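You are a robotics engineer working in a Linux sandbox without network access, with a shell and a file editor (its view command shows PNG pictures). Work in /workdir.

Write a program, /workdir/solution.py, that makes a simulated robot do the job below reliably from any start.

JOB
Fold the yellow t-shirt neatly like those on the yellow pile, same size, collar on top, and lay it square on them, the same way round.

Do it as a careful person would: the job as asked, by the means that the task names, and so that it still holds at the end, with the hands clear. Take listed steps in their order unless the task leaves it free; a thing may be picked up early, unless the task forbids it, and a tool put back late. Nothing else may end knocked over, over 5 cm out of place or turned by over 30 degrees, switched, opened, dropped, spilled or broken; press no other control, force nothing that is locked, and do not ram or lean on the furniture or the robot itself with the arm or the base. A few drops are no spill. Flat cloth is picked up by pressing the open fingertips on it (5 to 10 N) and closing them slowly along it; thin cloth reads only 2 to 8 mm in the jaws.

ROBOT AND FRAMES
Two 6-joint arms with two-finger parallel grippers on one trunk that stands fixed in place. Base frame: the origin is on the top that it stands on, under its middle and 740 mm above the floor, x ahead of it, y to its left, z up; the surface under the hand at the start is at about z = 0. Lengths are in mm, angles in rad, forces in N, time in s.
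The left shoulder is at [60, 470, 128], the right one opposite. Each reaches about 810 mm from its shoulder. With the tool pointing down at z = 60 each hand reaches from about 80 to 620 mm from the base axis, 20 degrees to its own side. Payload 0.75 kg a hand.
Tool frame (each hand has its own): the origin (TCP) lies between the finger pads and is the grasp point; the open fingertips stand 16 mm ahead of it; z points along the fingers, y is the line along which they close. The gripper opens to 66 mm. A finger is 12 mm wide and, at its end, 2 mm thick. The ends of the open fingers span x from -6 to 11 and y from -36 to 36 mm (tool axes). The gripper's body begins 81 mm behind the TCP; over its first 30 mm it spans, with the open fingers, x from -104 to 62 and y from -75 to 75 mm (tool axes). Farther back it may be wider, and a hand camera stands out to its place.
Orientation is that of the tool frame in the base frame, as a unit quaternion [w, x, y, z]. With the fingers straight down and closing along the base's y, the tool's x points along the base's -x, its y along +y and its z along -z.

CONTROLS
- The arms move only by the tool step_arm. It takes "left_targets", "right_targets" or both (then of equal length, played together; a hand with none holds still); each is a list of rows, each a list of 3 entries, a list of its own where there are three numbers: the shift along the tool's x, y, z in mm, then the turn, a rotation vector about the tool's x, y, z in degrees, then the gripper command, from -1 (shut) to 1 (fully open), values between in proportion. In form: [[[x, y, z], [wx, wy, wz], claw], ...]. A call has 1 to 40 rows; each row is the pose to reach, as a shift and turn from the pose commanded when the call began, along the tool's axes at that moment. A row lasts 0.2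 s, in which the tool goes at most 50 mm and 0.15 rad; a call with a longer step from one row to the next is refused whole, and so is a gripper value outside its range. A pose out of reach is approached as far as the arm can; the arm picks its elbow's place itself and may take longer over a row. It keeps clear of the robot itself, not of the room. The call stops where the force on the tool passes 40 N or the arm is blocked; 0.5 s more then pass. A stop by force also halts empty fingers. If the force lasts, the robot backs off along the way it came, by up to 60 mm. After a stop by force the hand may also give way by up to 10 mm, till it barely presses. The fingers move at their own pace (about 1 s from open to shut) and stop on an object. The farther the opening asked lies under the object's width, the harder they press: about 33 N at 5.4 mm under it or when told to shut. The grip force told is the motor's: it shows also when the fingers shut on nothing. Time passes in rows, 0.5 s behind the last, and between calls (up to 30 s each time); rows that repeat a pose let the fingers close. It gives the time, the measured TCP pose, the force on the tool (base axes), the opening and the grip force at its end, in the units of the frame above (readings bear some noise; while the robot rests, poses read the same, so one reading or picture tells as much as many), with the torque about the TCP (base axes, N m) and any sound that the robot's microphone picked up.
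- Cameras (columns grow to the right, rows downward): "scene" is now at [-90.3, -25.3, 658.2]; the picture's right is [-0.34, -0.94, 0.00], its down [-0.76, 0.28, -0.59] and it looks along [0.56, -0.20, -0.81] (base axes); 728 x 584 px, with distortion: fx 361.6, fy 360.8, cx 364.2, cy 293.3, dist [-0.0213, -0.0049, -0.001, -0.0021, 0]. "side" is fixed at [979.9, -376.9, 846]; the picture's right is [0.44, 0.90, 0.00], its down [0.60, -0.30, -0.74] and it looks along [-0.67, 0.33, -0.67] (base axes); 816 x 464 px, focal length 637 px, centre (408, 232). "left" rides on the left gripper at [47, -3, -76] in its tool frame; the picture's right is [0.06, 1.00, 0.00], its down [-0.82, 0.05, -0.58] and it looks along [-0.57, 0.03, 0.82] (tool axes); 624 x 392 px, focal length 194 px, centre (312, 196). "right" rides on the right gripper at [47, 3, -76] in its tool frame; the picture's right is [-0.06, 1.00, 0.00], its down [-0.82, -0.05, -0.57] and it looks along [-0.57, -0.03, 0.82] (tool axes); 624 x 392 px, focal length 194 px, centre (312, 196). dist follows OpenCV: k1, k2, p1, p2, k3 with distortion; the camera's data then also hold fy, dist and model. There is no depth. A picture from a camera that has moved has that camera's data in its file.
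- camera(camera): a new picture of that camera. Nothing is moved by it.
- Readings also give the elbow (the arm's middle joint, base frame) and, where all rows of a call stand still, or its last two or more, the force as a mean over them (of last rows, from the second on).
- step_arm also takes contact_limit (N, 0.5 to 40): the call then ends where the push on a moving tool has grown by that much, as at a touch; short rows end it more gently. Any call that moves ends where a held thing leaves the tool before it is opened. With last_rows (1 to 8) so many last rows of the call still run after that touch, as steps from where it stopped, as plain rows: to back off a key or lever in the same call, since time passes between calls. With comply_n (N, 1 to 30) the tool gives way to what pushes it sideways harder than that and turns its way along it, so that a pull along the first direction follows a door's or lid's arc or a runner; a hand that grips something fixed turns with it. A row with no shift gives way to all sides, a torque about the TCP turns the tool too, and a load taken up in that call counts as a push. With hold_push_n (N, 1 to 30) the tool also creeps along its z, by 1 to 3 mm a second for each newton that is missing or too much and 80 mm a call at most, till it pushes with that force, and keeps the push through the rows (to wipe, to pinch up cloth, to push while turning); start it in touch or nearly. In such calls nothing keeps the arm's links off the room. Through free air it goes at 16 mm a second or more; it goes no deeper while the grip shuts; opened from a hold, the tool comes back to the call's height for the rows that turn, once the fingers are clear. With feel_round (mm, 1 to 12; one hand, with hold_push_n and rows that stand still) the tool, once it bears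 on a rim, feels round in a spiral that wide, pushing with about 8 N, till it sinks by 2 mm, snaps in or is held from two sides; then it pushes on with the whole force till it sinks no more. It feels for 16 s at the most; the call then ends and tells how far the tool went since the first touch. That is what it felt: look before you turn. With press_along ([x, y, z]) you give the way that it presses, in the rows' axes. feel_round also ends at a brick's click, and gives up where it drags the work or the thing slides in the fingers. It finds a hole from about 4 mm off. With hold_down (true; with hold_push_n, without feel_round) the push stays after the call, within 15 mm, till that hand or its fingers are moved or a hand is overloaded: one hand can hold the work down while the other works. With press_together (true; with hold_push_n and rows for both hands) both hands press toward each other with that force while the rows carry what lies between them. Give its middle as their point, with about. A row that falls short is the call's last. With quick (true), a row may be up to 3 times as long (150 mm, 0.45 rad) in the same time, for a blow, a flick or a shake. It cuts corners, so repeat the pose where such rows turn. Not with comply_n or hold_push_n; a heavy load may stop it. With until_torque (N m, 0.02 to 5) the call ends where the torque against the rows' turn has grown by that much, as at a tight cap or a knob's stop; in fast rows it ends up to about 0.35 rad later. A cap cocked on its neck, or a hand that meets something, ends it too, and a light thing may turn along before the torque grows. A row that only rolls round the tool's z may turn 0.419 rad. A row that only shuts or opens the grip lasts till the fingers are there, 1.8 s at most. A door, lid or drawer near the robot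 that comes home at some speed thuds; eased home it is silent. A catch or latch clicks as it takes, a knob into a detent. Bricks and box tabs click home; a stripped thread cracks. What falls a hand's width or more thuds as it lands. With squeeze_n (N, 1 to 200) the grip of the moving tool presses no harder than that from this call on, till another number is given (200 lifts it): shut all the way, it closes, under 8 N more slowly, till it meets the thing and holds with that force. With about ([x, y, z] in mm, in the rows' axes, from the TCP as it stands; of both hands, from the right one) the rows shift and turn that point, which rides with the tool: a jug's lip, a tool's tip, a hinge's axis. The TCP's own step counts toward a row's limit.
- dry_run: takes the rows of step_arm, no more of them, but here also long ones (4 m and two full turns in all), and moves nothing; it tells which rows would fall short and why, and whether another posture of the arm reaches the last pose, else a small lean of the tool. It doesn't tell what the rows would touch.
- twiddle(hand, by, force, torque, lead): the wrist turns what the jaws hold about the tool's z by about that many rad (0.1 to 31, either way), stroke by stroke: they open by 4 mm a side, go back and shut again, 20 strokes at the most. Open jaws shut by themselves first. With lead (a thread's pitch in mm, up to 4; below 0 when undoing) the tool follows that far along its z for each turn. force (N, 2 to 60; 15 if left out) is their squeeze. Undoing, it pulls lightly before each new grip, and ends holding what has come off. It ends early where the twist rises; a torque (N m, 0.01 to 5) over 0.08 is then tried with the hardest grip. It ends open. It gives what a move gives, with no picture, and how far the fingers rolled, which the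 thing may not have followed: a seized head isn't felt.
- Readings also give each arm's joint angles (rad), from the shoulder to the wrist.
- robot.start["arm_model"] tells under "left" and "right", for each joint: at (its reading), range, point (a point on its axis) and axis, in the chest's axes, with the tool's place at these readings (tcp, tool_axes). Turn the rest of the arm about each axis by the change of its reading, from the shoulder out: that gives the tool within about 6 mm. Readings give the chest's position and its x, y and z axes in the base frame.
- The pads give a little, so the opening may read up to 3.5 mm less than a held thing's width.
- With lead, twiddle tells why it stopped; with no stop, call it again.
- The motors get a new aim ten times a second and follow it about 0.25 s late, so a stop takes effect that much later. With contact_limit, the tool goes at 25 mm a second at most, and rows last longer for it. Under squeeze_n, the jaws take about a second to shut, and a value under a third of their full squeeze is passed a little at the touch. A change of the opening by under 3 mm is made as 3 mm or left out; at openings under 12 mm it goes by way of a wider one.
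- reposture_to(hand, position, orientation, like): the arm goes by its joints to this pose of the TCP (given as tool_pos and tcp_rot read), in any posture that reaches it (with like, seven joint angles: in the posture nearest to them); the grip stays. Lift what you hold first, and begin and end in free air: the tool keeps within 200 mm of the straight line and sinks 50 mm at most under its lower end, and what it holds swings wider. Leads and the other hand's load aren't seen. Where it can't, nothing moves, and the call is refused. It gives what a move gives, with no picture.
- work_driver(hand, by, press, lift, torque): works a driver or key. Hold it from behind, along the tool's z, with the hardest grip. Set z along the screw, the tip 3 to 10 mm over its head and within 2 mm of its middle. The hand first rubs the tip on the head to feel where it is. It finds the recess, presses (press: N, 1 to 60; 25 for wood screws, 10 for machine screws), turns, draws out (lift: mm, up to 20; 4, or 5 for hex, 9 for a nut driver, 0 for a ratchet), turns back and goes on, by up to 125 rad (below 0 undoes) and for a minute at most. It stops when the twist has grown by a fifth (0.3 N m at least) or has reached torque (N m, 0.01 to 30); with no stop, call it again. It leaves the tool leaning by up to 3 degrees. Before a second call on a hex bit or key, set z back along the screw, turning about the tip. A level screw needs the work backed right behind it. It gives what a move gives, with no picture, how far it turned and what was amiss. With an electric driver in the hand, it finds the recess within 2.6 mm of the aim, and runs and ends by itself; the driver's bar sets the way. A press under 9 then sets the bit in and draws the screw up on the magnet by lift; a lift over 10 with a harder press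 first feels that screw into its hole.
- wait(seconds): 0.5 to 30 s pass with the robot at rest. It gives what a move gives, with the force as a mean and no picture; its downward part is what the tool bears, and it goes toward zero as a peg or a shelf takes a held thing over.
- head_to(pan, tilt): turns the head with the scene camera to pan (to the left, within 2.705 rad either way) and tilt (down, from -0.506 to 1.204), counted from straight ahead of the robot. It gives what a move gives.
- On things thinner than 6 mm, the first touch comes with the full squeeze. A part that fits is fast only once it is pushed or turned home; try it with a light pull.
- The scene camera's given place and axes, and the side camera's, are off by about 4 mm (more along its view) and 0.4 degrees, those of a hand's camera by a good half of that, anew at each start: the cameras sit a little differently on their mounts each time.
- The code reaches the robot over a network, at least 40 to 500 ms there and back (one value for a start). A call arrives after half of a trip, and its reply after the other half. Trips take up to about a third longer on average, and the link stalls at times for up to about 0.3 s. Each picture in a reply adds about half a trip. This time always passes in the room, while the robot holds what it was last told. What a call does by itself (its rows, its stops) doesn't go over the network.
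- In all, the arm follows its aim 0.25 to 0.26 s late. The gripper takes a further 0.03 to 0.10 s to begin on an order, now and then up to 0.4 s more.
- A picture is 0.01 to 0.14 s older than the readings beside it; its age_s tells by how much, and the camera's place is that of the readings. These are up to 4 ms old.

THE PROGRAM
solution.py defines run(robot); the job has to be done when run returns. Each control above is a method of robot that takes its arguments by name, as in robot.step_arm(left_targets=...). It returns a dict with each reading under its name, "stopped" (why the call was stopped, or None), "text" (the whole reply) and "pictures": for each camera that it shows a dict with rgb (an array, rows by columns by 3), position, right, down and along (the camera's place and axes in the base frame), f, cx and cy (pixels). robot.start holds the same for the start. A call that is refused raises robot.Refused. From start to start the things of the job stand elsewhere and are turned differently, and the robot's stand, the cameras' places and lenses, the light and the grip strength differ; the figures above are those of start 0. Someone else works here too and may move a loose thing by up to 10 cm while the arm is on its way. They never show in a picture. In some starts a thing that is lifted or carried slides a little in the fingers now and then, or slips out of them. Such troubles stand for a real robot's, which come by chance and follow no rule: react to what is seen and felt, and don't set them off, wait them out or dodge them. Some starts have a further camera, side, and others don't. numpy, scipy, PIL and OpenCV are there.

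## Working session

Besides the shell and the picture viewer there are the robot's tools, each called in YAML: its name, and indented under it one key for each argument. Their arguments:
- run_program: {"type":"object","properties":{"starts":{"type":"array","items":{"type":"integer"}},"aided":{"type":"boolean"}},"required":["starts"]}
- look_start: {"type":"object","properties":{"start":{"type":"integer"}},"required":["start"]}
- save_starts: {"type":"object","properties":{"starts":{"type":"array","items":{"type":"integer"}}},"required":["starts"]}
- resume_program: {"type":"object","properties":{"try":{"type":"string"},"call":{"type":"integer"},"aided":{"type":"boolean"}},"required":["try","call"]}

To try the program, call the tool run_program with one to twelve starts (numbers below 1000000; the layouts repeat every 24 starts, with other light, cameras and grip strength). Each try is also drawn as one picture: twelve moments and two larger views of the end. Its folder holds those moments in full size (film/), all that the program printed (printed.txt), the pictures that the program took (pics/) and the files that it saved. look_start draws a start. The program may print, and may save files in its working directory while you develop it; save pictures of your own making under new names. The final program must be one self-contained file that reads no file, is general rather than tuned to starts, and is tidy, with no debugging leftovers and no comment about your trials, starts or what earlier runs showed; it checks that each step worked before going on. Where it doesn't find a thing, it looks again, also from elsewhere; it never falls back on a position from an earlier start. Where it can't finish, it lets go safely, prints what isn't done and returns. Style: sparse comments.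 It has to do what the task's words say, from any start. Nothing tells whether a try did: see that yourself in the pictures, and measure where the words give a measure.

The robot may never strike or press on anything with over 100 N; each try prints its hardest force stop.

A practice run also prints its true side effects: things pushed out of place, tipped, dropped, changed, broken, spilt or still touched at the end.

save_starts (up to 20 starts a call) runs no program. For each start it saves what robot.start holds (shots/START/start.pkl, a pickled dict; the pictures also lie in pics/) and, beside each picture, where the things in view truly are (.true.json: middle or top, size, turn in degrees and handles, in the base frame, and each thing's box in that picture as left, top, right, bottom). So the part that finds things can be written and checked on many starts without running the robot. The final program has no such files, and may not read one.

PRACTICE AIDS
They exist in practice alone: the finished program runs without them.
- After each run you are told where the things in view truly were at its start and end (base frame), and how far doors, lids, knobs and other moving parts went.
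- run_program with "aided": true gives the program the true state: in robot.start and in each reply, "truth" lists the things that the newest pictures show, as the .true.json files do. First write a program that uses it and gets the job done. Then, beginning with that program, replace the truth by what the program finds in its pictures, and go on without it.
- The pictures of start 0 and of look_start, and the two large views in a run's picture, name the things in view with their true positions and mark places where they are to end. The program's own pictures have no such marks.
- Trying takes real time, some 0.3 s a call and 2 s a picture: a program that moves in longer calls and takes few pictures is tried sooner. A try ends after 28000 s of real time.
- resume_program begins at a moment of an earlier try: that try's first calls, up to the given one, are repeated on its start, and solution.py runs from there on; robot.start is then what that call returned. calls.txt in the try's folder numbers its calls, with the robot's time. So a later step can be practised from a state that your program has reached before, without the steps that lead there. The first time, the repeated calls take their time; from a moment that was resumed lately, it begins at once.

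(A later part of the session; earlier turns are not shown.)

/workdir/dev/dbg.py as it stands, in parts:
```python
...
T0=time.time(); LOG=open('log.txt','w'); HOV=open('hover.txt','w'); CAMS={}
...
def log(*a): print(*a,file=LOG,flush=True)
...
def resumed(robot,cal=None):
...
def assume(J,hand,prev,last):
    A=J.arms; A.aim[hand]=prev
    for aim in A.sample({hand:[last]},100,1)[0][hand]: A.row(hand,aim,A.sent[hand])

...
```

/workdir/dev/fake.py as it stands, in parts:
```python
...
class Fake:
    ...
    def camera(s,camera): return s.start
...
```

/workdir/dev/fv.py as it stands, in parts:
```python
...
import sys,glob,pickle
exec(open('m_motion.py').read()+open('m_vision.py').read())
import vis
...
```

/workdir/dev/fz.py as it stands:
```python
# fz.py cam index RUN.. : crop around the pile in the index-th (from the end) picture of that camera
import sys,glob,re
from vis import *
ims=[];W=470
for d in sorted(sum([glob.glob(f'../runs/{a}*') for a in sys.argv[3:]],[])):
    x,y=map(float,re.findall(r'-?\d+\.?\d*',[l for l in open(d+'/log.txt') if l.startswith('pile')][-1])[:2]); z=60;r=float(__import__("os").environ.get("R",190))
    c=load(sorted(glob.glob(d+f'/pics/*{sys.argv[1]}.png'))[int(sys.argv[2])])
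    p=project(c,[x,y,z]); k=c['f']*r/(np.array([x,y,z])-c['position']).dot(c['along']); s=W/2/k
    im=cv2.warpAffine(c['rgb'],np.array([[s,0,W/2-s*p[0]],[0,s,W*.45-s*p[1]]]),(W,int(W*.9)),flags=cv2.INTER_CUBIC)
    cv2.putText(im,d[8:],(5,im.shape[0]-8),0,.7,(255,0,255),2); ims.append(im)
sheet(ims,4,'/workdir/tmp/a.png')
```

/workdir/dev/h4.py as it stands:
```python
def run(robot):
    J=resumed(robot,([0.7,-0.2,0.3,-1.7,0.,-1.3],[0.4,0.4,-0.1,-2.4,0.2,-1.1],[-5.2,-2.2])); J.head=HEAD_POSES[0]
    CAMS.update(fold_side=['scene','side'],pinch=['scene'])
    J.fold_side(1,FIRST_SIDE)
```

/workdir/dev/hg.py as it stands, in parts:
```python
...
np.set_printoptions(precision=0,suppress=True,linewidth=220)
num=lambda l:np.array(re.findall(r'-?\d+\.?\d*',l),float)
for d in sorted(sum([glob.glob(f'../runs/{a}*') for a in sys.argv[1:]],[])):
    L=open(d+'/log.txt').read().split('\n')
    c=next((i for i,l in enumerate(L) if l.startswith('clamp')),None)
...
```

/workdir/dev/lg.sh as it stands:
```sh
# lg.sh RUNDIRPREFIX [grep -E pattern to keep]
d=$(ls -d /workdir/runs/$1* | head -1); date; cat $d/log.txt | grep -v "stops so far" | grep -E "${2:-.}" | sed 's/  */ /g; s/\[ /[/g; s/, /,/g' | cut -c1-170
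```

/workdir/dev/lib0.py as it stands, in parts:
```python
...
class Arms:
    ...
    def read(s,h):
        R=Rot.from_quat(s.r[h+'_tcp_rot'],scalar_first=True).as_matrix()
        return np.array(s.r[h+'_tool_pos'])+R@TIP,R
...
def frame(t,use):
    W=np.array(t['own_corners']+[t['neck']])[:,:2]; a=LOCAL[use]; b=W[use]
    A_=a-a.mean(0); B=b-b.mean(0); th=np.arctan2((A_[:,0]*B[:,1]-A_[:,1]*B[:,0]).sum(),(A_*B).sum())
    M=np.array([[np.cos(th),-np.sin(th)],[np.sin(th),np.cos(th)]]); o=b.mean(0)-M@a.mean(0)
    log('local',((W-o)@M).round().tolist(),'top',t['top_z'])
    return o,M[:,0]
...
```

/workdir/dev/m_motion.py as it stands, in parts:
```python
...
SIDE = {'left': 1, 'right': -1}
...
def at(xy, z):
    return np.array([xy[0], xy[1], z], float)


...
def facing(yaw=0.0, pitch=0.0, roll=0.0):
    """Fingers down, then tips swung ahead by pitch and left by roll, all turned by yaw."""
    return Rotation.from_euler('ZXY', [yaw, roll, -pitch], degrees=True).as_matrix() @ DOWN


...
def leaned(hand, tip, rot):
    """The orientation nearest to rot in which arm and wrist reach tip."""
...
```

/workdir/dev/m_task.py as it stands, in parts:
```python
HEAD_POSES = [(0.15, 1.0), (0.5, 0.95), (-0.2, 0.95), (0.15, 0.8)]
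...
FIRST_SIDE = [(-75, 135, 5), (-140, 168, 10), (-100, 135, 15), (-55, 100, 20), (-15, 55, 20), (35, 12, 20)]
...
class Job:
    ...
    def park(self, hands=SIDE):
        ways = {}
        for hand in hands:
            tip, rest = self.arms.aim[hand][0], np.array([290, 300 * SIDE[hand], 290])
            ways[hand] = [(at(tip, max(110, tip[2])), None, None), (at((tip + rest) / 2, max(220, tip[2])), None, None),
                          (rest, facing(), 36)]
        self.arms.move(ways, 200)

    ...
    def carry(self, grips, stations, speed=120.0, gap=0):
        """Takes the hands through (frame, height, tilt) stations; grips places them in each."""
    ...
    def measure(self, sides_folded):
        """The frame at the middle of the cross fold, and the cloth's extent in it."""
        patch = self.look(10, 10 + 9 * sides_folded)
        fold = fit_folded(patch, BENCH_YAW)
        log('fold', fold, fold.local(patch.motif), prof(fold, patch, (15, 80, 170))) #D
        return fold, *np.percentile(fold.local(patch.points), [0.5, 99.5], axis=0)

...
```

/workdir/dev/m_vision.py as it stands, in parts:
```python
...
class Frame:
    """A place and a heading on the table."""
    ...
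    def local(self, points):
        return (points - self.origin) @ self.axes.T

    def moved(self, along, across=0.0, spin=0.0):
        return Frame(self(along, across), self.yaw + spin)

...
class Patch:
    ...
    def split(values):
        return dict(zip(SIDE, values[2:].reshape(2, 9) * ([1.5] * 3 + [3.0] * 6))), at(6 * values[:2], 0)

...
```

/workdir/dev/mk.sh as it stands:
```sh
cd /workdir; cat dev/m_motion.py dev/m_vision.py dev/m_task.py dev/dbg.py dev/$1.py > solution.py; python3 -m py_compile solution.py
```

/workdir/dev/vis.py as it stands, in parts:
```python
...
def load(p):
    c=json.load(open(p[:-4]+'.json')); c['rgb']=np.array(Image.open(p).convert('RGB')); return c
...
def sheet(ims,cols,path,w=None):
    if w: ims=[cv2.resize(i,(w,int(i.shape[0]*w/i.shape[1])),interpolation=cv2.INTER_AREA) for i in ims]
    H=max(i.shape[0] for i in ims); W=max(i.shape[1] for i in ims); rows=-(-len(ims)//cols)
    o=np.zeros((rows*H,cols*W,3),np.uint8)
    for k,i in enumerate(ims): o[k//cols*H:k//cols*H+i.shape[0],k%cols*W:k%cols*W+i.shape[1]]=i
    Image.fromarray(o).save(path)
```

```bash
cd /workdir/dev; python3 f1s.py 051 | sed 's/\. / /g; s/\.\]/]/g; s/  */ /g'; cat > f1v.py <<'E'
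import sys,glob
from vis import *
d=glob.glob(f'/workdir/runs/{sys.argv[1]}*')[0]
P=sorted(glob.glob(d+'/pics/*scene.png'))[-8:]
sheet([cv2.resize(np.clip(load(p)['rgb'][220:440,330:550]*1.4,0,255).astype(np.uint8),(440,440),interpolation=cv2.INTER_CUBIC) for p in P],4,'/workdir/tmp/a.png')
E
python3 f1v.py 051
```

```text
Traceback (most recent call last):
  File "/workdir/dev/f1s.py", line 12, in <module>
    T0=[num(l)[:18].reshape(-1,3) for l in L[:a] if l.strip().startswith('T [')][-1]
       ~~~~~~~~~~~~~~~~~~~~~~~~~~~~~~~~~~~~~~~~~~~~~~~~~~~~~~~~~~~~~~~~~~~~~~~~~^^^^
IndexError: list index out of range
```

View /workdir/tmp/a.png

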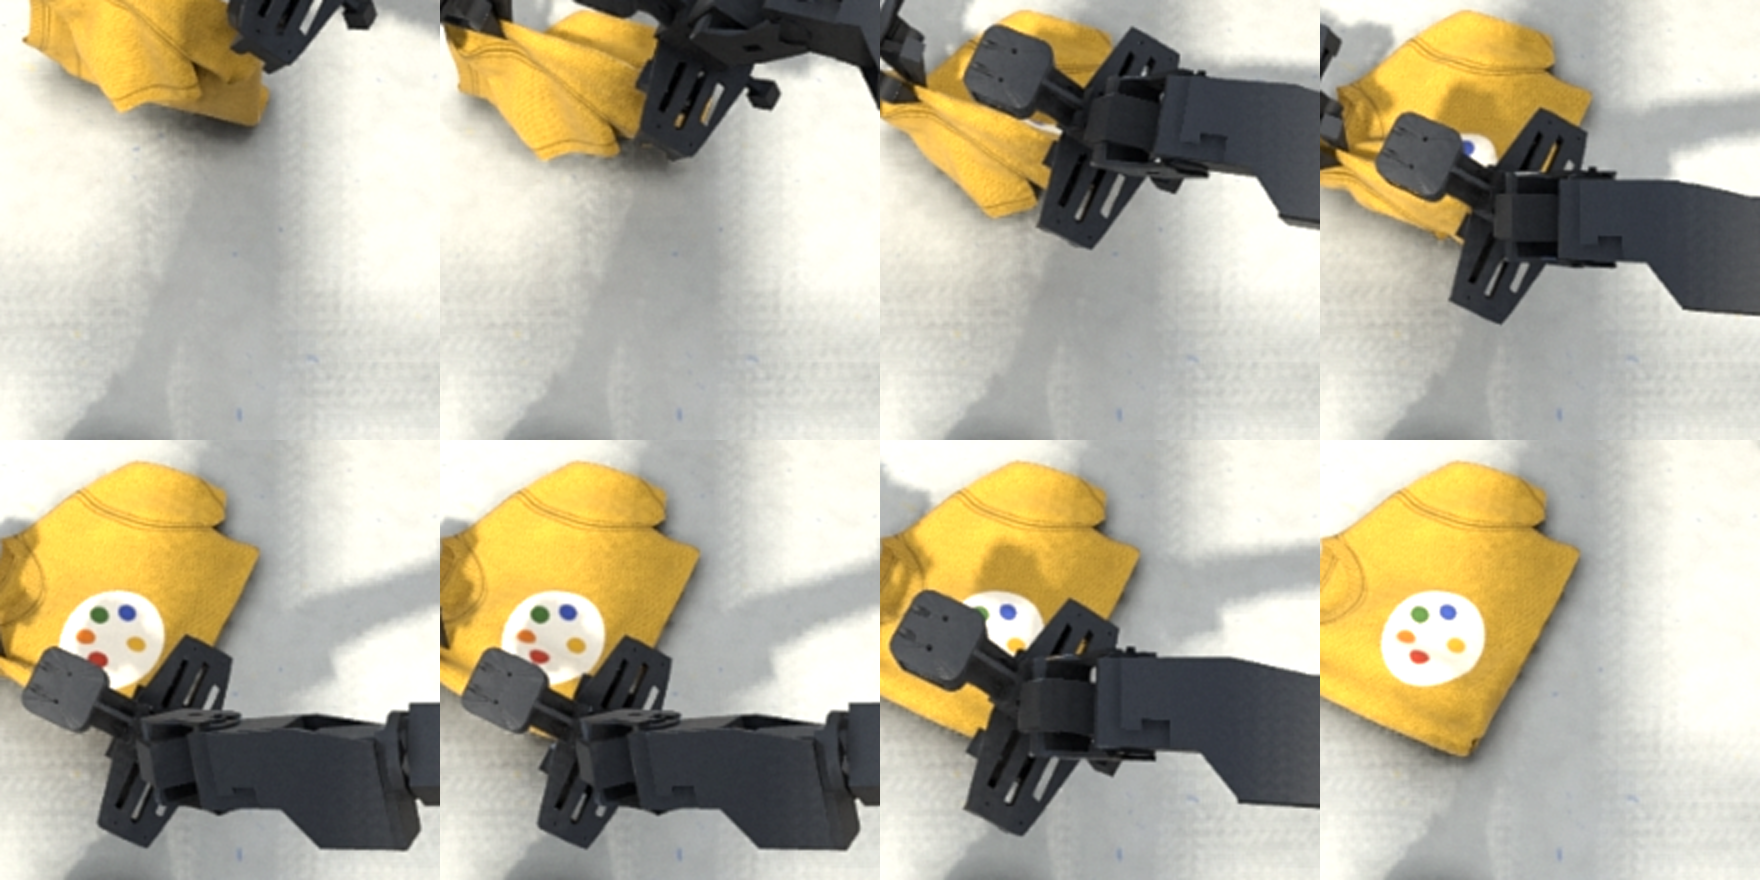

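```bash
cd /workdir/dev; bash lg.sh 051_start59 "^(pinch|fold)" | cut -c1-140; sed -n 35,39p ../runs/049_start59/calls.txt | cut -c1-60; cat > h5.py <<'E'
POINTS=FIRST_SIDE
def run(robot):
    J=resumed(robot,([0.7,-0.2,0.3,-1.7,0.,-1.3],[0.4,0.4,-0.1,-2.4,0.2,-1.1],[-5.2,-2.2])); J.head=HEAD_POSES[0]
    CAMS.update(fold_side=['left','right'])
    line=Frame((295.6,-65),71.3).moved(0,91); side=1; points=POINTS
    def grips(frame, tilt=0.0):
        return {'left': (frame(164), facing(frame.yaw, -18, -side * tilt)),'right': (frame(28), facing(frame.yaw, 22, -side * tilt))}
    def path(*points): return [(line.moved(0, side * out), height, tilt) for out, height, tilt in points]
    for h in SIDE: assume(J,h,*[(at(grips(f,t)[h][0],z),leaned(h,at(grips(f,t)[h][0],z),grips(f,t)[h][1]),0) for f,z,t in path(*FIRST_SIDE[:2])])
    for point in points[2:]: J.carry(grips, path(point), 100)
    end, low, tilt = points[-1]
    J.carry(grips, path((end, low + 2, tilt)), gap=28)
    J.carry(grips, path((end + 30, low + 22, 20), (end + 30, 80, 10)), gap=28)
    J.park(); J.measure(1)
E
bash mk.sh h5
```

```text
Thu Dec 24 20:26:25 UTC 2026
fold <[295.6 -65. ] 71.3> [80.3 0. ] ([(15,-164,161),(80,-200,215),(170,-198,185)],'u',[(-70,-1,222),(0,0,217),(70,-1,224)])
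pinch t68.7 w270 | l [262 120 -14] e[3 -6 19] F[-5 5 21] op 8.2 12 | r [218 -9 -16] e[4 6 21] F[0 -3 16] op 7.1 24 
pinch t70.3 w285 | l [262 120 40] e[0 -2 5] F[0 -1 -10] op 7.5 11 | r [218 -9 40] e[2 1 7] F[2 2 -8] op 7.1 24 
fold_side t73.2 w309 | l [395 75 168] e[-3 -2 8] F[-13 10 -6] op 7.5 10 | r [351 -54 168] e[-1 -1 11] F[-4 -4 -6] op 7.1 23 
fold_side t75.0 w328 | l [357 88 135] e[-2 -1 3] F[12 -14 0] op 7.5 9 | r [313 -41 135] e[0 -1 7] F[7 14 1] op 7.1 24 
fold_side t76.8 w350 | l [314 102 100] e[-1 1 3] F[9 -14 -2] op 7.5 10 | r [270 -27 100] e[1 -1 8] F[2 3 5] op 7.1 23 
fold_side t78.9 w369 | l [276 115 55] e[0 0 4] F[8 -12 -2] op 7.5 10 | r [233 -14 55] e[2 -1 9] F[0 3 6] op 7.1 24 
fold_side t80.9 w395 | l [229 131 12] e[3 -1 7] F[3 -8 2] op 7.5 9 | r [185 2 12] e[3 -3 6] F[0 -10 3] op 7.1 23 
fold_side t82.8 w413 | l [229 131 14] e[2 1 4] F[4 -8 -4] op 27.5 0 | r [185 2 14] e[2 -3 3] F[-1 -9 -1] op 28.2 0 
fold_side t84.9 w428 | l [200 140 80] e[2 0 4] F[0 -2 -10] op 27.5 0 | r [157 12 80] e[3 1 3] F[0 1 -9] op 28.2 0 
fold <[239.3 -48.5] 67.9> [79.7 -0. ] ([(15,-163,86),(80,-214,94),(170,-202,98)],'u',[(-70,-1,216),(0,0,215),(70,0,223)])
35 65.2 s step_arm
36 66.5 s step_arm
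37 69.2 s step_arm
38 70.5 s step_arm
39 71.8 s step_arm
```

resume_program:
  try: "049_start59"
  call: 37
  aided: true

```text
start 59: the program ran to its end; ended at 83 s after 8 calls; force stops 0; side effects: none; picture: runs/052_start59/film.png
truly, at the start (base frame, mm): yellow t-shirt middle [379.0, 15.0, 2.0], its own corners (two of the hem, then the upper outer ends) [[139.0, 169.0, 2.0], [157.0, -163.0, 2.0], [506.0, -230.0, 3.0], [481.0, 273.0, 3.0]], the middle of its top edge [582.0, 26.0, 2.0], 100% lying open; folded yellow t-shirt middle [326.0, 432.0, 31.0], turned -82.0 degrees; folded yellow t-shirt middle [339.0, 431.0, 10.0], turned -85.0 degrees; wooden chest middle [324.0, -355.0, 39.0], turned -90.0 degrees; wooden foot middle [239.0, -410.0, 17.0], turned -90.0 degrees
truly, at the end (base frame, mm): yellow t-shirt middle [299.0, 43.0, 10.0], its own corners (two of the hem, then the upper outer ends) [[270.0, 133.0, 2.0], [459.0, 79.0, 2.0], [471.0, 8.0, 1.0], [306.0, 60.0, 1.0]], the middle of its top edge [313.0, 166.0, 2.0], 44% lying open; wooden chest middle [324.0, -355.0, 39.0], turned -90.0 degrees; folded yellow t-shirt middle [326.0, 432.0, 31.0], turned -82.0 degrees; wooden foot middle [239.0, -410.0, 17.0], turned -90.0 degrees; folded yellow t-shirt middle [339.0, 431.0, 10.0], turned -85.0 degrees; wooden pelvis middle [325.0, -460.0, 27.0], turned -90.0 degrees; wooden foot middle [239.0, -470.0, 17.0], turned -90.0 degrees; figure plinth middle [295.0, -590.0, 15.0], turned -90.0 degrees
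```

```bash
cd /workdir/dev; bash lg.sh 052_start59 "^(fold <| T)" | tail -2 | cut -c1-140; sed -i '1s/.*/POINTS=[(-75, 135, 5), (-140, 168, 10), (-100, 135, 20), (-55, 100, 30), (-15, 58, 33), (35, 12, 20)]/' h5.py; bash mk.sh h5
```

```text
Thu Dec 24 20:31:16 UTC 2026
fold <[290.6 336.9] 90.1> [101.7 -0. ] ([(15,-137,66),(80,-157,74),(170,-143,72)],'u',[(-70,0,206),(0,1,195),(70,7,177)])
```

resume_program:
  try: "049_start59"
  call: 37
  aided: true

```text
start 59: the program ran to its end; ended at 83 s after 8 calls; force stops 0; side effects: none; picture: runs/053_start59/film.png
truly, at the start (base frame, mm): yellow t-shirt middle [379.0, 15.0, 2.0], its own corners (two of the hem, then the upper outer ends) [[139.0, 169.0, 2.0], [157.0, -163.0, 2.0], [506.0, -230.0, 3.0], [481.0, 273.0, 3.0]], the middle of its top edge [582.0, 26.0, 2.0], 100% lying open; folded yellow t-shirt middle [326.0, 432.0, 31.0], turned -82.0 degrees; folded yellow t-shirt middle [339.0, 431.0, 10.0], turned -85.0 degrees; wooden chest middle [324.0, -355.0, 39.0], turned -90.0 degrees; wooden foot middle [239.0, -410.0, 17.0], turned -90.0 degrees
truly, at the end (base frame, mm): yellow t-shirt middle [299.0, 43.0, 10.0], its own corners (two of the hem, then the upper outer ends) [[268.0, 133.0, 2.0], [460.0, 79.0, 2.0], [470.0, 7.0, 1.0], [307.0, 58.0, 1.0]], the middle of its top edge [313.0, 166.0, 2.0], 44% lying open; wooden chest middle [324.0, -355.0, 39.0], turned -90.0 degrees; folded yellow t-shirt middle [326.0, 432.0, 31.0], turned -82.0 degrees; folded yellow t-shirt middle [339.0, 431.0, 10.0], turned -85.0 degrees; wooden foot middle [239.0, -410.0, 17.0], turned -90.0 degrees; wooden pelvis middle [325.0, -460.0, 27.0], turned -90.0 degrees;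 wooden foot middle [239.0, -470.0, 17.0], turned -90.0 degrees; figure plinth middle [295.0, -590.0, 15.0], turned -90.0 degrees
```

```bash
cd /workdir/dev; cat > f1w.py <<'E'
import sys,glob
from vis import *
P=[sorted(glob.glob(glob.glob(f'/workdir/runs/{a}*')[0]+'/pics/*scene.png'))[-1] for a in sys.argv[1:]]
sheet([cv2.resize(np.clip((load(p)['rgb'][210:380,290:480]/180.)**2*255,0,255).astype(np.uint8),None,fx=2.3,fy=2.3,interpolation=cv2.INTER_CUBIC) for p in P],min(4,len(P)),'/workdir/tmp/a.png')
E
python3 f1w.py 051 052 053; for r in 052 053; do bash lg.sh ${r}_start59 "T \[" | tail -5; done
```

```text
 T [[316,116,53],[482,68,2],[477,7,1],[311,55,1],[358,148,44],[345,24,133]] 45.0
 T [[278,129,7],[482,68,2],[477,7,1],[310,56,1],[342,154,17],[327,30,89]] 23.0
 T [[270,134,2],[459,79,2],[471,8,1],[306,60,1],[311,165,4],[300,42,45]] 10.0
 T [[270,133,2],[459,79,2],[471,8,1],[306,60,1],[313,166,2],[300,43,41]] 9.0
 T [[270,133,2],[459,79,2],[471,8,1],[306,60,1],[313,166,2],[299,43,44]] 10.0
 T [[355,102,86],[482,68,2],[477,7,1],[322,59,11],[385,139,73],[367,16,159]] 62.0
 T [[319,116,51],[482,68,2],[477,7,1],[312,51,1],[358,148,43],[345,24,132]] 45.0
 T [[283,128,11],[482,68,2],[477,7,1],[311,52,1],[343,154,20],[328,30,90]] 25.0
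 T [[269,133,1],[460,78,2],[470,7,1],[308,57,1],[311,164,4],[301,42,46]] 10.0
 T [[268,133,2],[460,79,2],[470,7,1],[307,58,1],[313,166,2],[300,42,42]] 10.0
```

View /workdir/tmp/a.png

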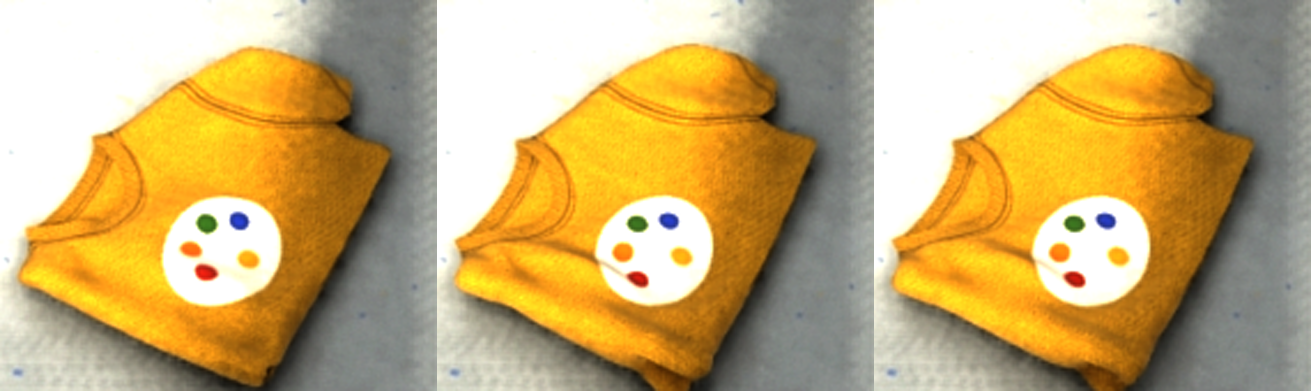

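```bash
cd /workdir/dev; python3 - <<'E'
s=open('h5.py').read()
s=s.replace(s.split('\n')[0],'POINTS=FIRST_SIDE')
s=s[:s.index('    for point in points[2:]')]+'''    def snap():
        for c in ('left','right','scene','side'): robot.camera(camera=c)
    snap()
    for point in points[2:5]: J.carry(grips, path(point), 100); snap()
'''
open('h6.py','w').write(s)
E
bash mk.sh h6
```

```text
(no output)
```

resume_program:
  try: "049_start59"
  call: 37
  aided: true

```text
start 59: the program ran to its end; ended at 78 s after 19 calls; force stops 0; side effects: tee is still touched; picture: runs/054_start59/film.png
truly, at the start (base frame, mm): yellow t-shirt middle [379.0, 15.0, 2.0], its own corners (two of the hem, then the upper outer ends) [[139.0, 169.0, 2.0], [157.0, -163.0, 2.0], [506.0, -230.0, 3.0], [481.0, 273.0, 3.0]], the middle of its top edge [582.0, 26.0, 2.0], 100% lying open; folded yellow t-shirt middle [326.0, 432.0, 31.0], turned -82.0 degrees; folded yellow t-shirt middle [339.0, 431.0, 10.0], turned -85.0 degrees; wooden chest middle [324.0, -355.0, 39.0], turned -90.0 degrees; wooden foot middle [239.0, -410.0, 17.0], turned -90.0 degrees
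truly, at the end (base frame, mm): yellow t-shirt middle [327.0, 30.0, 23.0], its own corners (two of the hem, then the upper outer ends) [[277.0, 129.0, 7.0], [482.0, 68.0, 2.0], [477.0, 7.0, 1.0], [309.0, 56.0, 1.0]], the middle of its top edge [342.0, 154.0, 16.0], 39% lying open; folded yellow t-shirt middle [339.0, 431.0, 10.0], turned -85.0 degrees; folded yellow t-shirt middle [326.0, 432.0, 31.0], turned -82.0 degrees; wooden chest middle [324.0, -355.0, 39.0], turned -90.0 degrees; wooden foot middle [239.0, -410.0, 17.0], turned -90.0 degrees
```

```bash
cd /workdir/dev; python3 - <<'E'
import glob
from vis import *
g=lambda r,c:sorted(glob.glob(f'/workdir/runs/{r}_start59/pics/*{c}.png'))
z=lambda p,b:cv2.resize(np.clip((load(p)['rgb'][b[1]:b[3],b[0]:b[2]]/200.)**1.5*255,0,255).astype(np.uint8),(440,380),interpolation=cv2.INTER_CUBIC)
A=g('054','scene')[-4:]; B=g('051','scene')[-8:-4]; C=g('054','side')[-4:]; D=g('051','side')[-7:-3]
sheet([z(p,(290,160,510,350)) for p in A+B]+[z(p,(330,200,570,407)) for p in C[:2]+D[:2]],4,'/workdir/tmp/a.png')
E
```

```text
(no output)
```

View /workdir/tmp/a.png

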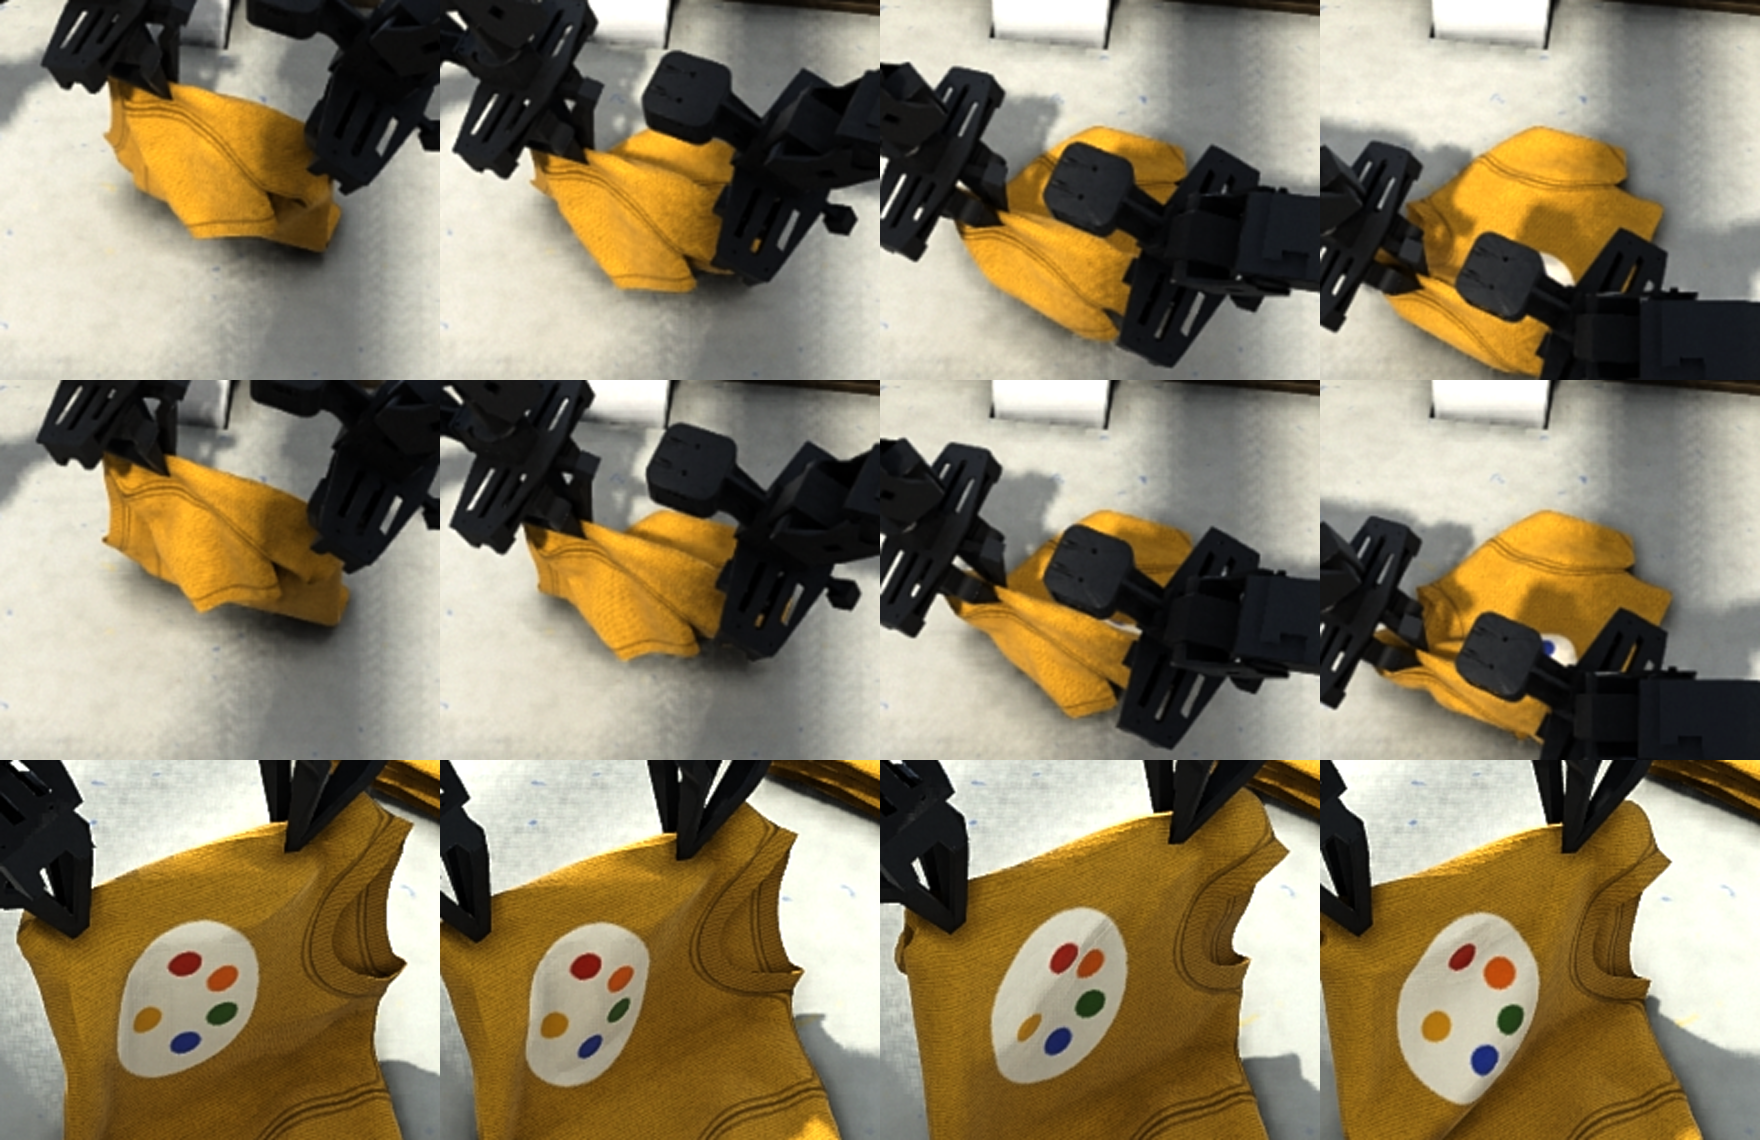

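```bash
cd /workdir/dev; sed -i '1s/.*/POINTS=[(-75, 135, 5), (-140, 168, 10), (-100, 135, 15), (-55, 100, 20), (-10, 68, 25), (30, 48, 25), (62, 12, 20)]/; s/path((end + 30, low + 22, 20), (end + 30, 80, 10))/path((70, low + 22, 18), (70, 80, 10))/; s/J.park(); J.measure(1)/J.park(); J.pile=Frame((322,431),8); J.measure(1)/' h5.py; bash mk.sh h5
```

```text
(no output)
```

resume_program:
  try: "049_start59"
  call: 37
  aided: true

```text
start 59: the program ran to its end; ended at 84 s after 9 calls; force stops 0; side effects: none; picture: runs/055_start59/film.png
truly, at the start (base frame, mm): yellow t-shirt middle [379.0, 15.0, 2.0], its own corners (two of the hem, then the upper outer ends) [[139.0, 169.0, 2.0], [157.0, -163.0, 2.0], [506.0, -230.0, 3.0], [481.0, 273.0, 3.0]], the middle of its top edge [582.0, 26.0, 2.0], 100% lying open; folded yellow t-shirt middle [326.0, 432.0, 31.0], turned -82.0 degrees; folded yellow t-shirt middle [339.0, 431.0, 10.0], turned -85.0 degrees; wooden chest middle [324.0, -355.0, 39.0], turned -90.0 degrees; wooden foot middle [239.0, -410.0, 17.0], turned -90.0 degrees
truly, at the end (base frame, mm): yellow t-shirt middle [275.0, 53.0, 10.0], its own corners (two of the hem, then the upper outer ends) [[241.0, 143.0, 1.0], [435.0, 89.0, 2.0], [461.0, 9.0, 1.0], [282.0, 72.0, 1.0]], the middle of its top edge [289.0, 176.0, 2.0], 44% lying open; wooden chest middle [324.0, -355.0, 39.0], turned -90.0 degrees; folded yellow t-shirt middle [326.0, 432.0, 31.0], turned -82.0 degrees; wooden foot middle [239.0, -410.0, 17.0], turned -90.0 degrees; folded yellow t-shirt middle [339.0, 431.0, 10.0], turned -85.0 degrees; wooden pelvis middle [325.0, -460.0, 27.0], turned -90.0 degrees; wooden foot middle [239.0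, -470.0, 17.0], turned -90.0 degrees; figure plinth middle [295.0, -590.0, 15.0], turned -90.0 degrees
```

```bash
cd /workdir/dev; bash lg.sh 055_start59 "^(fold <| +T)" | tail -3 | cut -c1-120; python3 - <<'E'
import glob
from vis import *
g=lambda r,c:sorted(glob.glob(f'/workdir/runs/{r}_start59/pics/*{c}.png'))
z=lambda p,b:cv2.resize(np.clip((load(p)['rgb'][b[1]:b[3],b[0]:b[2]]/200.)**1.5*255,0,255).astype(np.uint8),(480,330),interpolation=cv2.INTER_CUBIC)
sheet([z(p,(100,60,520,350)) for p in g('054','left')[-3:]+g('054','right')[-2:]]+[z(g('055','scene')[-1],(250,220,530,412))],3,'/workdir/tmp/a.png')
E
```

```text
 T [[242,144,1],[435,89,2],[461,9,1],[282,73,1],[286,175,3],[275,52,47]] 10.0
 T [[242,144,1],[435,89,2],[461,9,1],[282,73,1],[289,176,2],[276,52,46]] 10.0
fold <[218.1 -34.1] 69.6> [76.9 0. ] ([(15,-165,99),(80,-215,94),(170,-201,102)],'u',[(-70,-1,217),(0,-1,216),(70,0,220)
```

View /workdir/tmp/a.png

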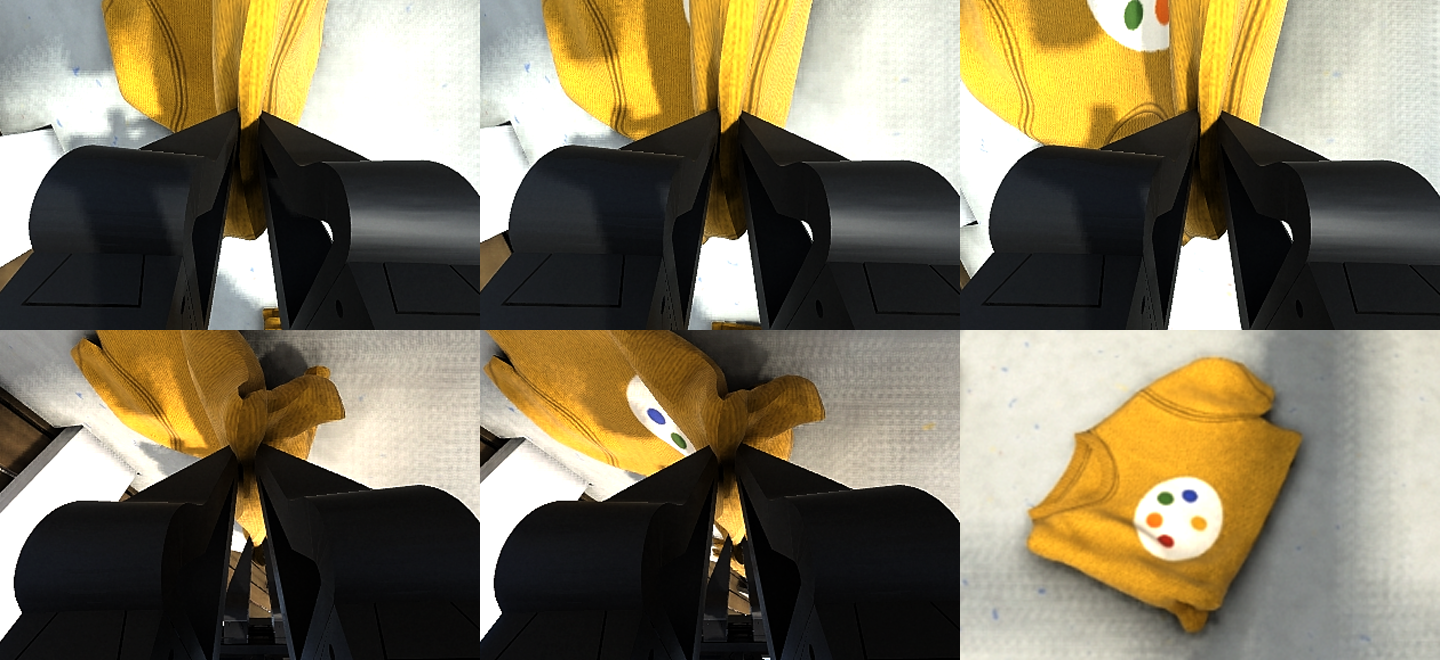

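```bash
cd /workdir/dev; cat > f2s.py <<'E'
import sys,re,glob
exec(open('m_motion.py').read()+open('m_vision.py').read())
num=lambda l:np.array(re.findall(r'-?\d+\.?\d*',l),float)
R=[]
for d in sorted(sum([glob.glob(f'../runs/{a}*') for a in sys.argv[1:]],[])):
    L=open(d+'/log.txt').read().split('\n'); F=[i for i,l in enumerate(L) if l.startswith('fold <')]
    j=next(i for i,l in enumerate(L) if l.startswith('fold_side')); a=max(i for i in F if i<j); b=min(i for i in F if i>j)
    n=num(L[a]); m=num(L[b]); A=Frame(n[:2],n[2])
    H=[num(x) for x in [l for l in L[a:b] if l.startswith('hover')][0].split('|')[1:]]
    P=[l for l in L[a:b] if l.startswith('pinch')]; h=[num(x) for x in P[0].split('|')[1:]]; h2=[num(x) for x in P[1].split('|')[1:]]
    t=num(P[0])[0]-num([l for l in L[a:b] if l.startswith('press')][-1])[0]
    T=[num(l)[:18].reshape(-1,3) for l in L[:b] if l.strip().startswith('T [')]
    k=L.index(P[1]); T1=num(L[k+1])[:19]; T0=[num(l)[:19] for l in L[:a] if l.strip().startswith('T [')][-1]
    R.append((m[7]-m[10],f"{d[8:].replace('start',''):7} d{m[7]-m[10]:+.0f} z{T[-1][5,2]:.0f} pre{n[7]:.0f} z{T0[17]:.0f} t{t:.1f}",*[f"| u{A.local(x[:2]+x[3:5])[0]:.0f} cmd{x[2]:.0f} e{x[5]:.0f} F{x[8]-q[8]:.0f} op{y[9]}/{y[10]:.0f}" for x,y,q in zip(h,h2,H)],f'mz{T1[18]:.0f}'))
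for r in sorted(R): print(*r[1:])
E
python3 f2s.py 041 042 043 049
```

```text
043_35  d-13 z33 pre159 z29 t2.0 | u160 cmd-6 e12 F11 op6.6/15 | u34 cmd-12 e19 F12 op6.3/18 mz14
043_33  d-12 z34 pre158 z27 t2.3 | u161 cmd-6 e8 F9 op6.5/15 | u35 cmd-14 e20 F9 op6.1/16 mz15
042_24  d-10 z29 pre162 z29 t2.2 | u157 cmd-10 e13 F11 op6.5/15 | u35 cmd-11 e18 F14 op5.9/13 mz15
049_50  d-10 z37 pre164 z26 t6.4 | u158 cmd-11 e16 F10 op4.8/33 | u34 cmd-11 e12 F11 op6.7/8 mz16
041_3   d-9 z34 pre157 z27 t6.5 | u156 cmd-13 e17 F11 op6.5/13 | u33 cmd-6 e11 F9 op6.5/28 mz16
042_33  d-9 z29 pre159 z26 t2.3 | u162 cmd-6 e8 F9 op6.7/11 | u34 cmd-13 e19 F8 op6.7/15 mz15
049_53  d-9 z30 pre165 z23 t6.7 | u158 cmd-12 e17 F11 op6.5/12 | u33 cmd-6 e11 F7 op7.2/7 mz15
041_7   d-8 z35 pre165 z28 t2.4 | u157 cmd-10 e14 F10 op4.7/15 | u32 cmd-10 e10 F13 op6.5/11 mz15
043_24  d-8 z36 pre159 z27 t6.4 | u158 cmd-9 e13 F11 op6.3/15 | u35 cmd-12 e20 F12 op5.9/9 mz15
041_8   d-6 z33 pre163 z26 t2.1 | u159 cmd-10 e13 F11 op7.0/11 | u34 cmd-10 e15 F10 op7.5/11 mz16
042_25  d-6 z33 pre152 z33 t6.4 | u158 cmd-12 e16 F11 op7.0/6 | u33 cmd-6 e9 F12 op7.0/8 mz16
042_27  d-6 z28 pre159 z24 t2.7 | u159 cmd-6 e12 F8 op5.8/23 | u33 cmd-6 e12 F11 op5.9/22 mz15
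042_28  d-6 z34 pre154 z27 t6.4 | u158 cmd-15 e16 F11 op6.2/12 | u33 cmd-10 e13 F11 op7.0/17 mz16
049_48  d-6 z31 pre160 z28 t6.5 | u158 cmd-12 e16 F13 op7.0/15 | u33 cmd-11 e16 F10 op6.5/14 mz16
049_49  d-6 z32 pre158 z34 t6.5 | u158 cmd-15 e18 F10 op5.6/21 | u35 cmd-11 e14 F12 op7.2/6 mz15
049_52  d-6 z33 pre160 z25 t6.6 | u157 cmd-14 e17 F12 op6.5/11 | u34 cmd-6 e13 F9 op6.5/14 mz15
049_55  d-6 z28 pre160 z25 t6.4 | u158 cmd-11 e15 F12 op6.2/13 | u33 cmd-12 e11 F11 op6.2/21 mz15
049_56  d-6 z33 pre161 z25 t6.6 | u160 cmd-6 e11 F11 op7.3/5 | u35 cmd-12 e17 F11 op7.0/9 mz15
042_32  d-5 z34 pre163 z25 t2.2 | u160 cmd-10 e12 F12 op6.1/16 | u36 cmd-15 e18 F12 op6.5/16 mz16
042_5   d-5 z27 pre165 z22 t2.3 | u157 cmd-9 e17 F14 op6.3/14 | u35 cmd-9 e15 F14 op6.3/17 mz14
043_29  d-5 z33 pre167 z37 t2.3 | u159 cmd-10 e18 F13 op5.4/33 | u35 cmd-6 e15 F15 op6.1/26 mz14
041_0   d-4 z29 pre158 z26 t6.4 | u158 cmd-10 e13 F10 op7.3/13 | u35 cmd-13 e17 F13 op6.6/9 mz16
041_29  d-4 z33 pre165 z31 t2.2 | u160 cmd-6 e14 F11 op5.9/23 | u34 cmd-6 e15 F14 op6.2/25 mz14
041_4   d-4 z33 pre154 z28 t6.3 | u158 cmd-11 e16 F10 op5.8/21 | u34 cmd-6 e14 F10 op7.2/4 mz15
042_34  d-4 z31 pre160 z26 t2.3 | u160 cmd-6 e12 F12 op6.6/20 | u34 cmd-11 e19 F12 op5.9/24 mz15
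043_28  d-4 z34 pre156 z27 t2.3 | u159 cmd-16 e16 F13 op5.8/24 | u34 cmd-12 e15 F13 op6.8/23 mz16
043_30  d-4 z42 pre157 z24 t6.5 | u157 cmd-16 e18 F11 op6.9/8 | u34 cmd-10 e15 F15 op5.5/20 mz16
043_32  d-4 z36 pre162 z24 t2.8 | u158 cmd-14 e16 F17 op6.5/13 | u35 cmd-15 e18 F10 op6.8/12 mz15
049_54  d-4 z33 pre159 z24 t6.5 | u160 cmd-11 e17 F10 op5.7/20 | u34 cmd-6 e12 F10 op7.3/6 mz14
042_26  d-3 z35 pre157 z25 t2.3 | u157 cmd-16 e18 F11 op5.2/21 | u36 cmd-16 e18 F14 op7.8/24 mz16
042_31  d-3 z28 pre166 z32 t2.7 | u160 cmd-6 e13 F11 op6.5/14 | u32 cmd-6 e9 F13 op6.0/25 mz15
043_27  d-3 z38 pre158 z29 t6.4 | u159 cmd-9 e16 F9 op5.9/24 | u33 cmd-6 e11 F13 op7.9/6 mz16
043_7   d-3 z32 pre165 z34 t2.2 | u157 cmd-11 e15 F14 op6.1/16 | u30 cmd-6 e6 F11 op7.2/13 mz15
049_51  d-3 z31 pre158 z35 t6.5 | u159 cmd-10 e15 F13 op7.3/8 | u33 cmd-6 e10 F7 op7.8/21 mz16
041_1   d-2 z31 pre159 z27 t6.5 | u158 cmd-13 e17 F11 op7.0/6 | u33 cmd-6 e12 F8 op7.0/7 mz16
041_11  d-2 z32 pre160 z30 t6.6 | u160 cmd-6 e12 F11 op5.6/19 | u35 cmd-11 e18 F14 op7.8/4 mz14
042_35  d-2 z32 pre156 z26 t2.8 | u160 cmd-6 e13 F10 op6.6/17 | u35 cmd-13 e20 F11 op7.6/13 mz15
043_26  d-2 z36 pre159 z34 t6.5 | u157 cmd-16 e18 F11 op7.0/6 | u38 cmd-16 e17 F14 op6.7/14 mz17
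043_34  d-2 z29 pre163 z25 t2.3 | u160 cmd-6 e12 F12 op6.2/23 | u34 cmd-10 e17 F12 op6.1/19 mz14
042_30  d+3 z36 pre151 z32 t2.3 | u158 cmd-14 e17 F11 op5.8/22 | u33 cmd-6 e11 F10 op6.7/20 mz15
049_57  d+9 z39 pre143 z29 t2.8 | u164 cmd-6 e7 F11 op7.2/13 | u34 cmd-13 e21 F11 op6.8/16 mz16
049_58  d+10 z39 pre154 z27 t2.6 | u161 cmd-9 e12 F13 op6.5/23 | u36 cmd-15 e20 F12 op7.9/22 mz16
049_59  d+11 z42 pre161 z27 t1.9 | u162 cmd-6 e11 F10 op6.1/30 | u37 cmd-15 e20 F11 op5.8/30 mz17
043_25  d+24 z42 pre158 z25 t2.0 | u158 cmd-12 e16 F9 op5.5/32 | u33 cmd-6 e10 F9 op5.0/31 mz16
```

```bash
cd /workdir/dev; for d in ../runs/049_start{48,49,50,51,52,53,54,55,56,57,58} ../runs/050*; do python3 - $d <<'E'
import sys,re,numpy as np
num=lambda l:np.array(re.findall(r'-?\d+\.?\d*',l),float)
o=[]
for l in open(sys.argv[1]+'/log.txt'):
    if l.strip().startswith('T ['): T=num(l)
    if l.startswith('RESULT'): o.append((int(T[17]-42),int(T[18]-42)))
print(sys.argv[1][8:],o)
E
done; python3 fz.py scene -1 049
```

```text
049_start48 [(34, 13)]
049_start49 [(44, 14), (42, 11)]
049_start50 [(38, 11), (36, 11), (36, 11)]
049_start51 [(41, 14), (41, 13)]
049_start52 [(45, 13)]
049_start53 [(45, 14)]
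049_start54 [(36, 13), (34, 11), (34, 11)]
049_start55 [(33, 13), (32, 12)]
049_start56 [(34, 13)]
049_start57 [(34, 11), (34, 11)]
049_start58 [(43, 13), (42, 11)]
050_start59 [(34, 10), (33, 11)]
```

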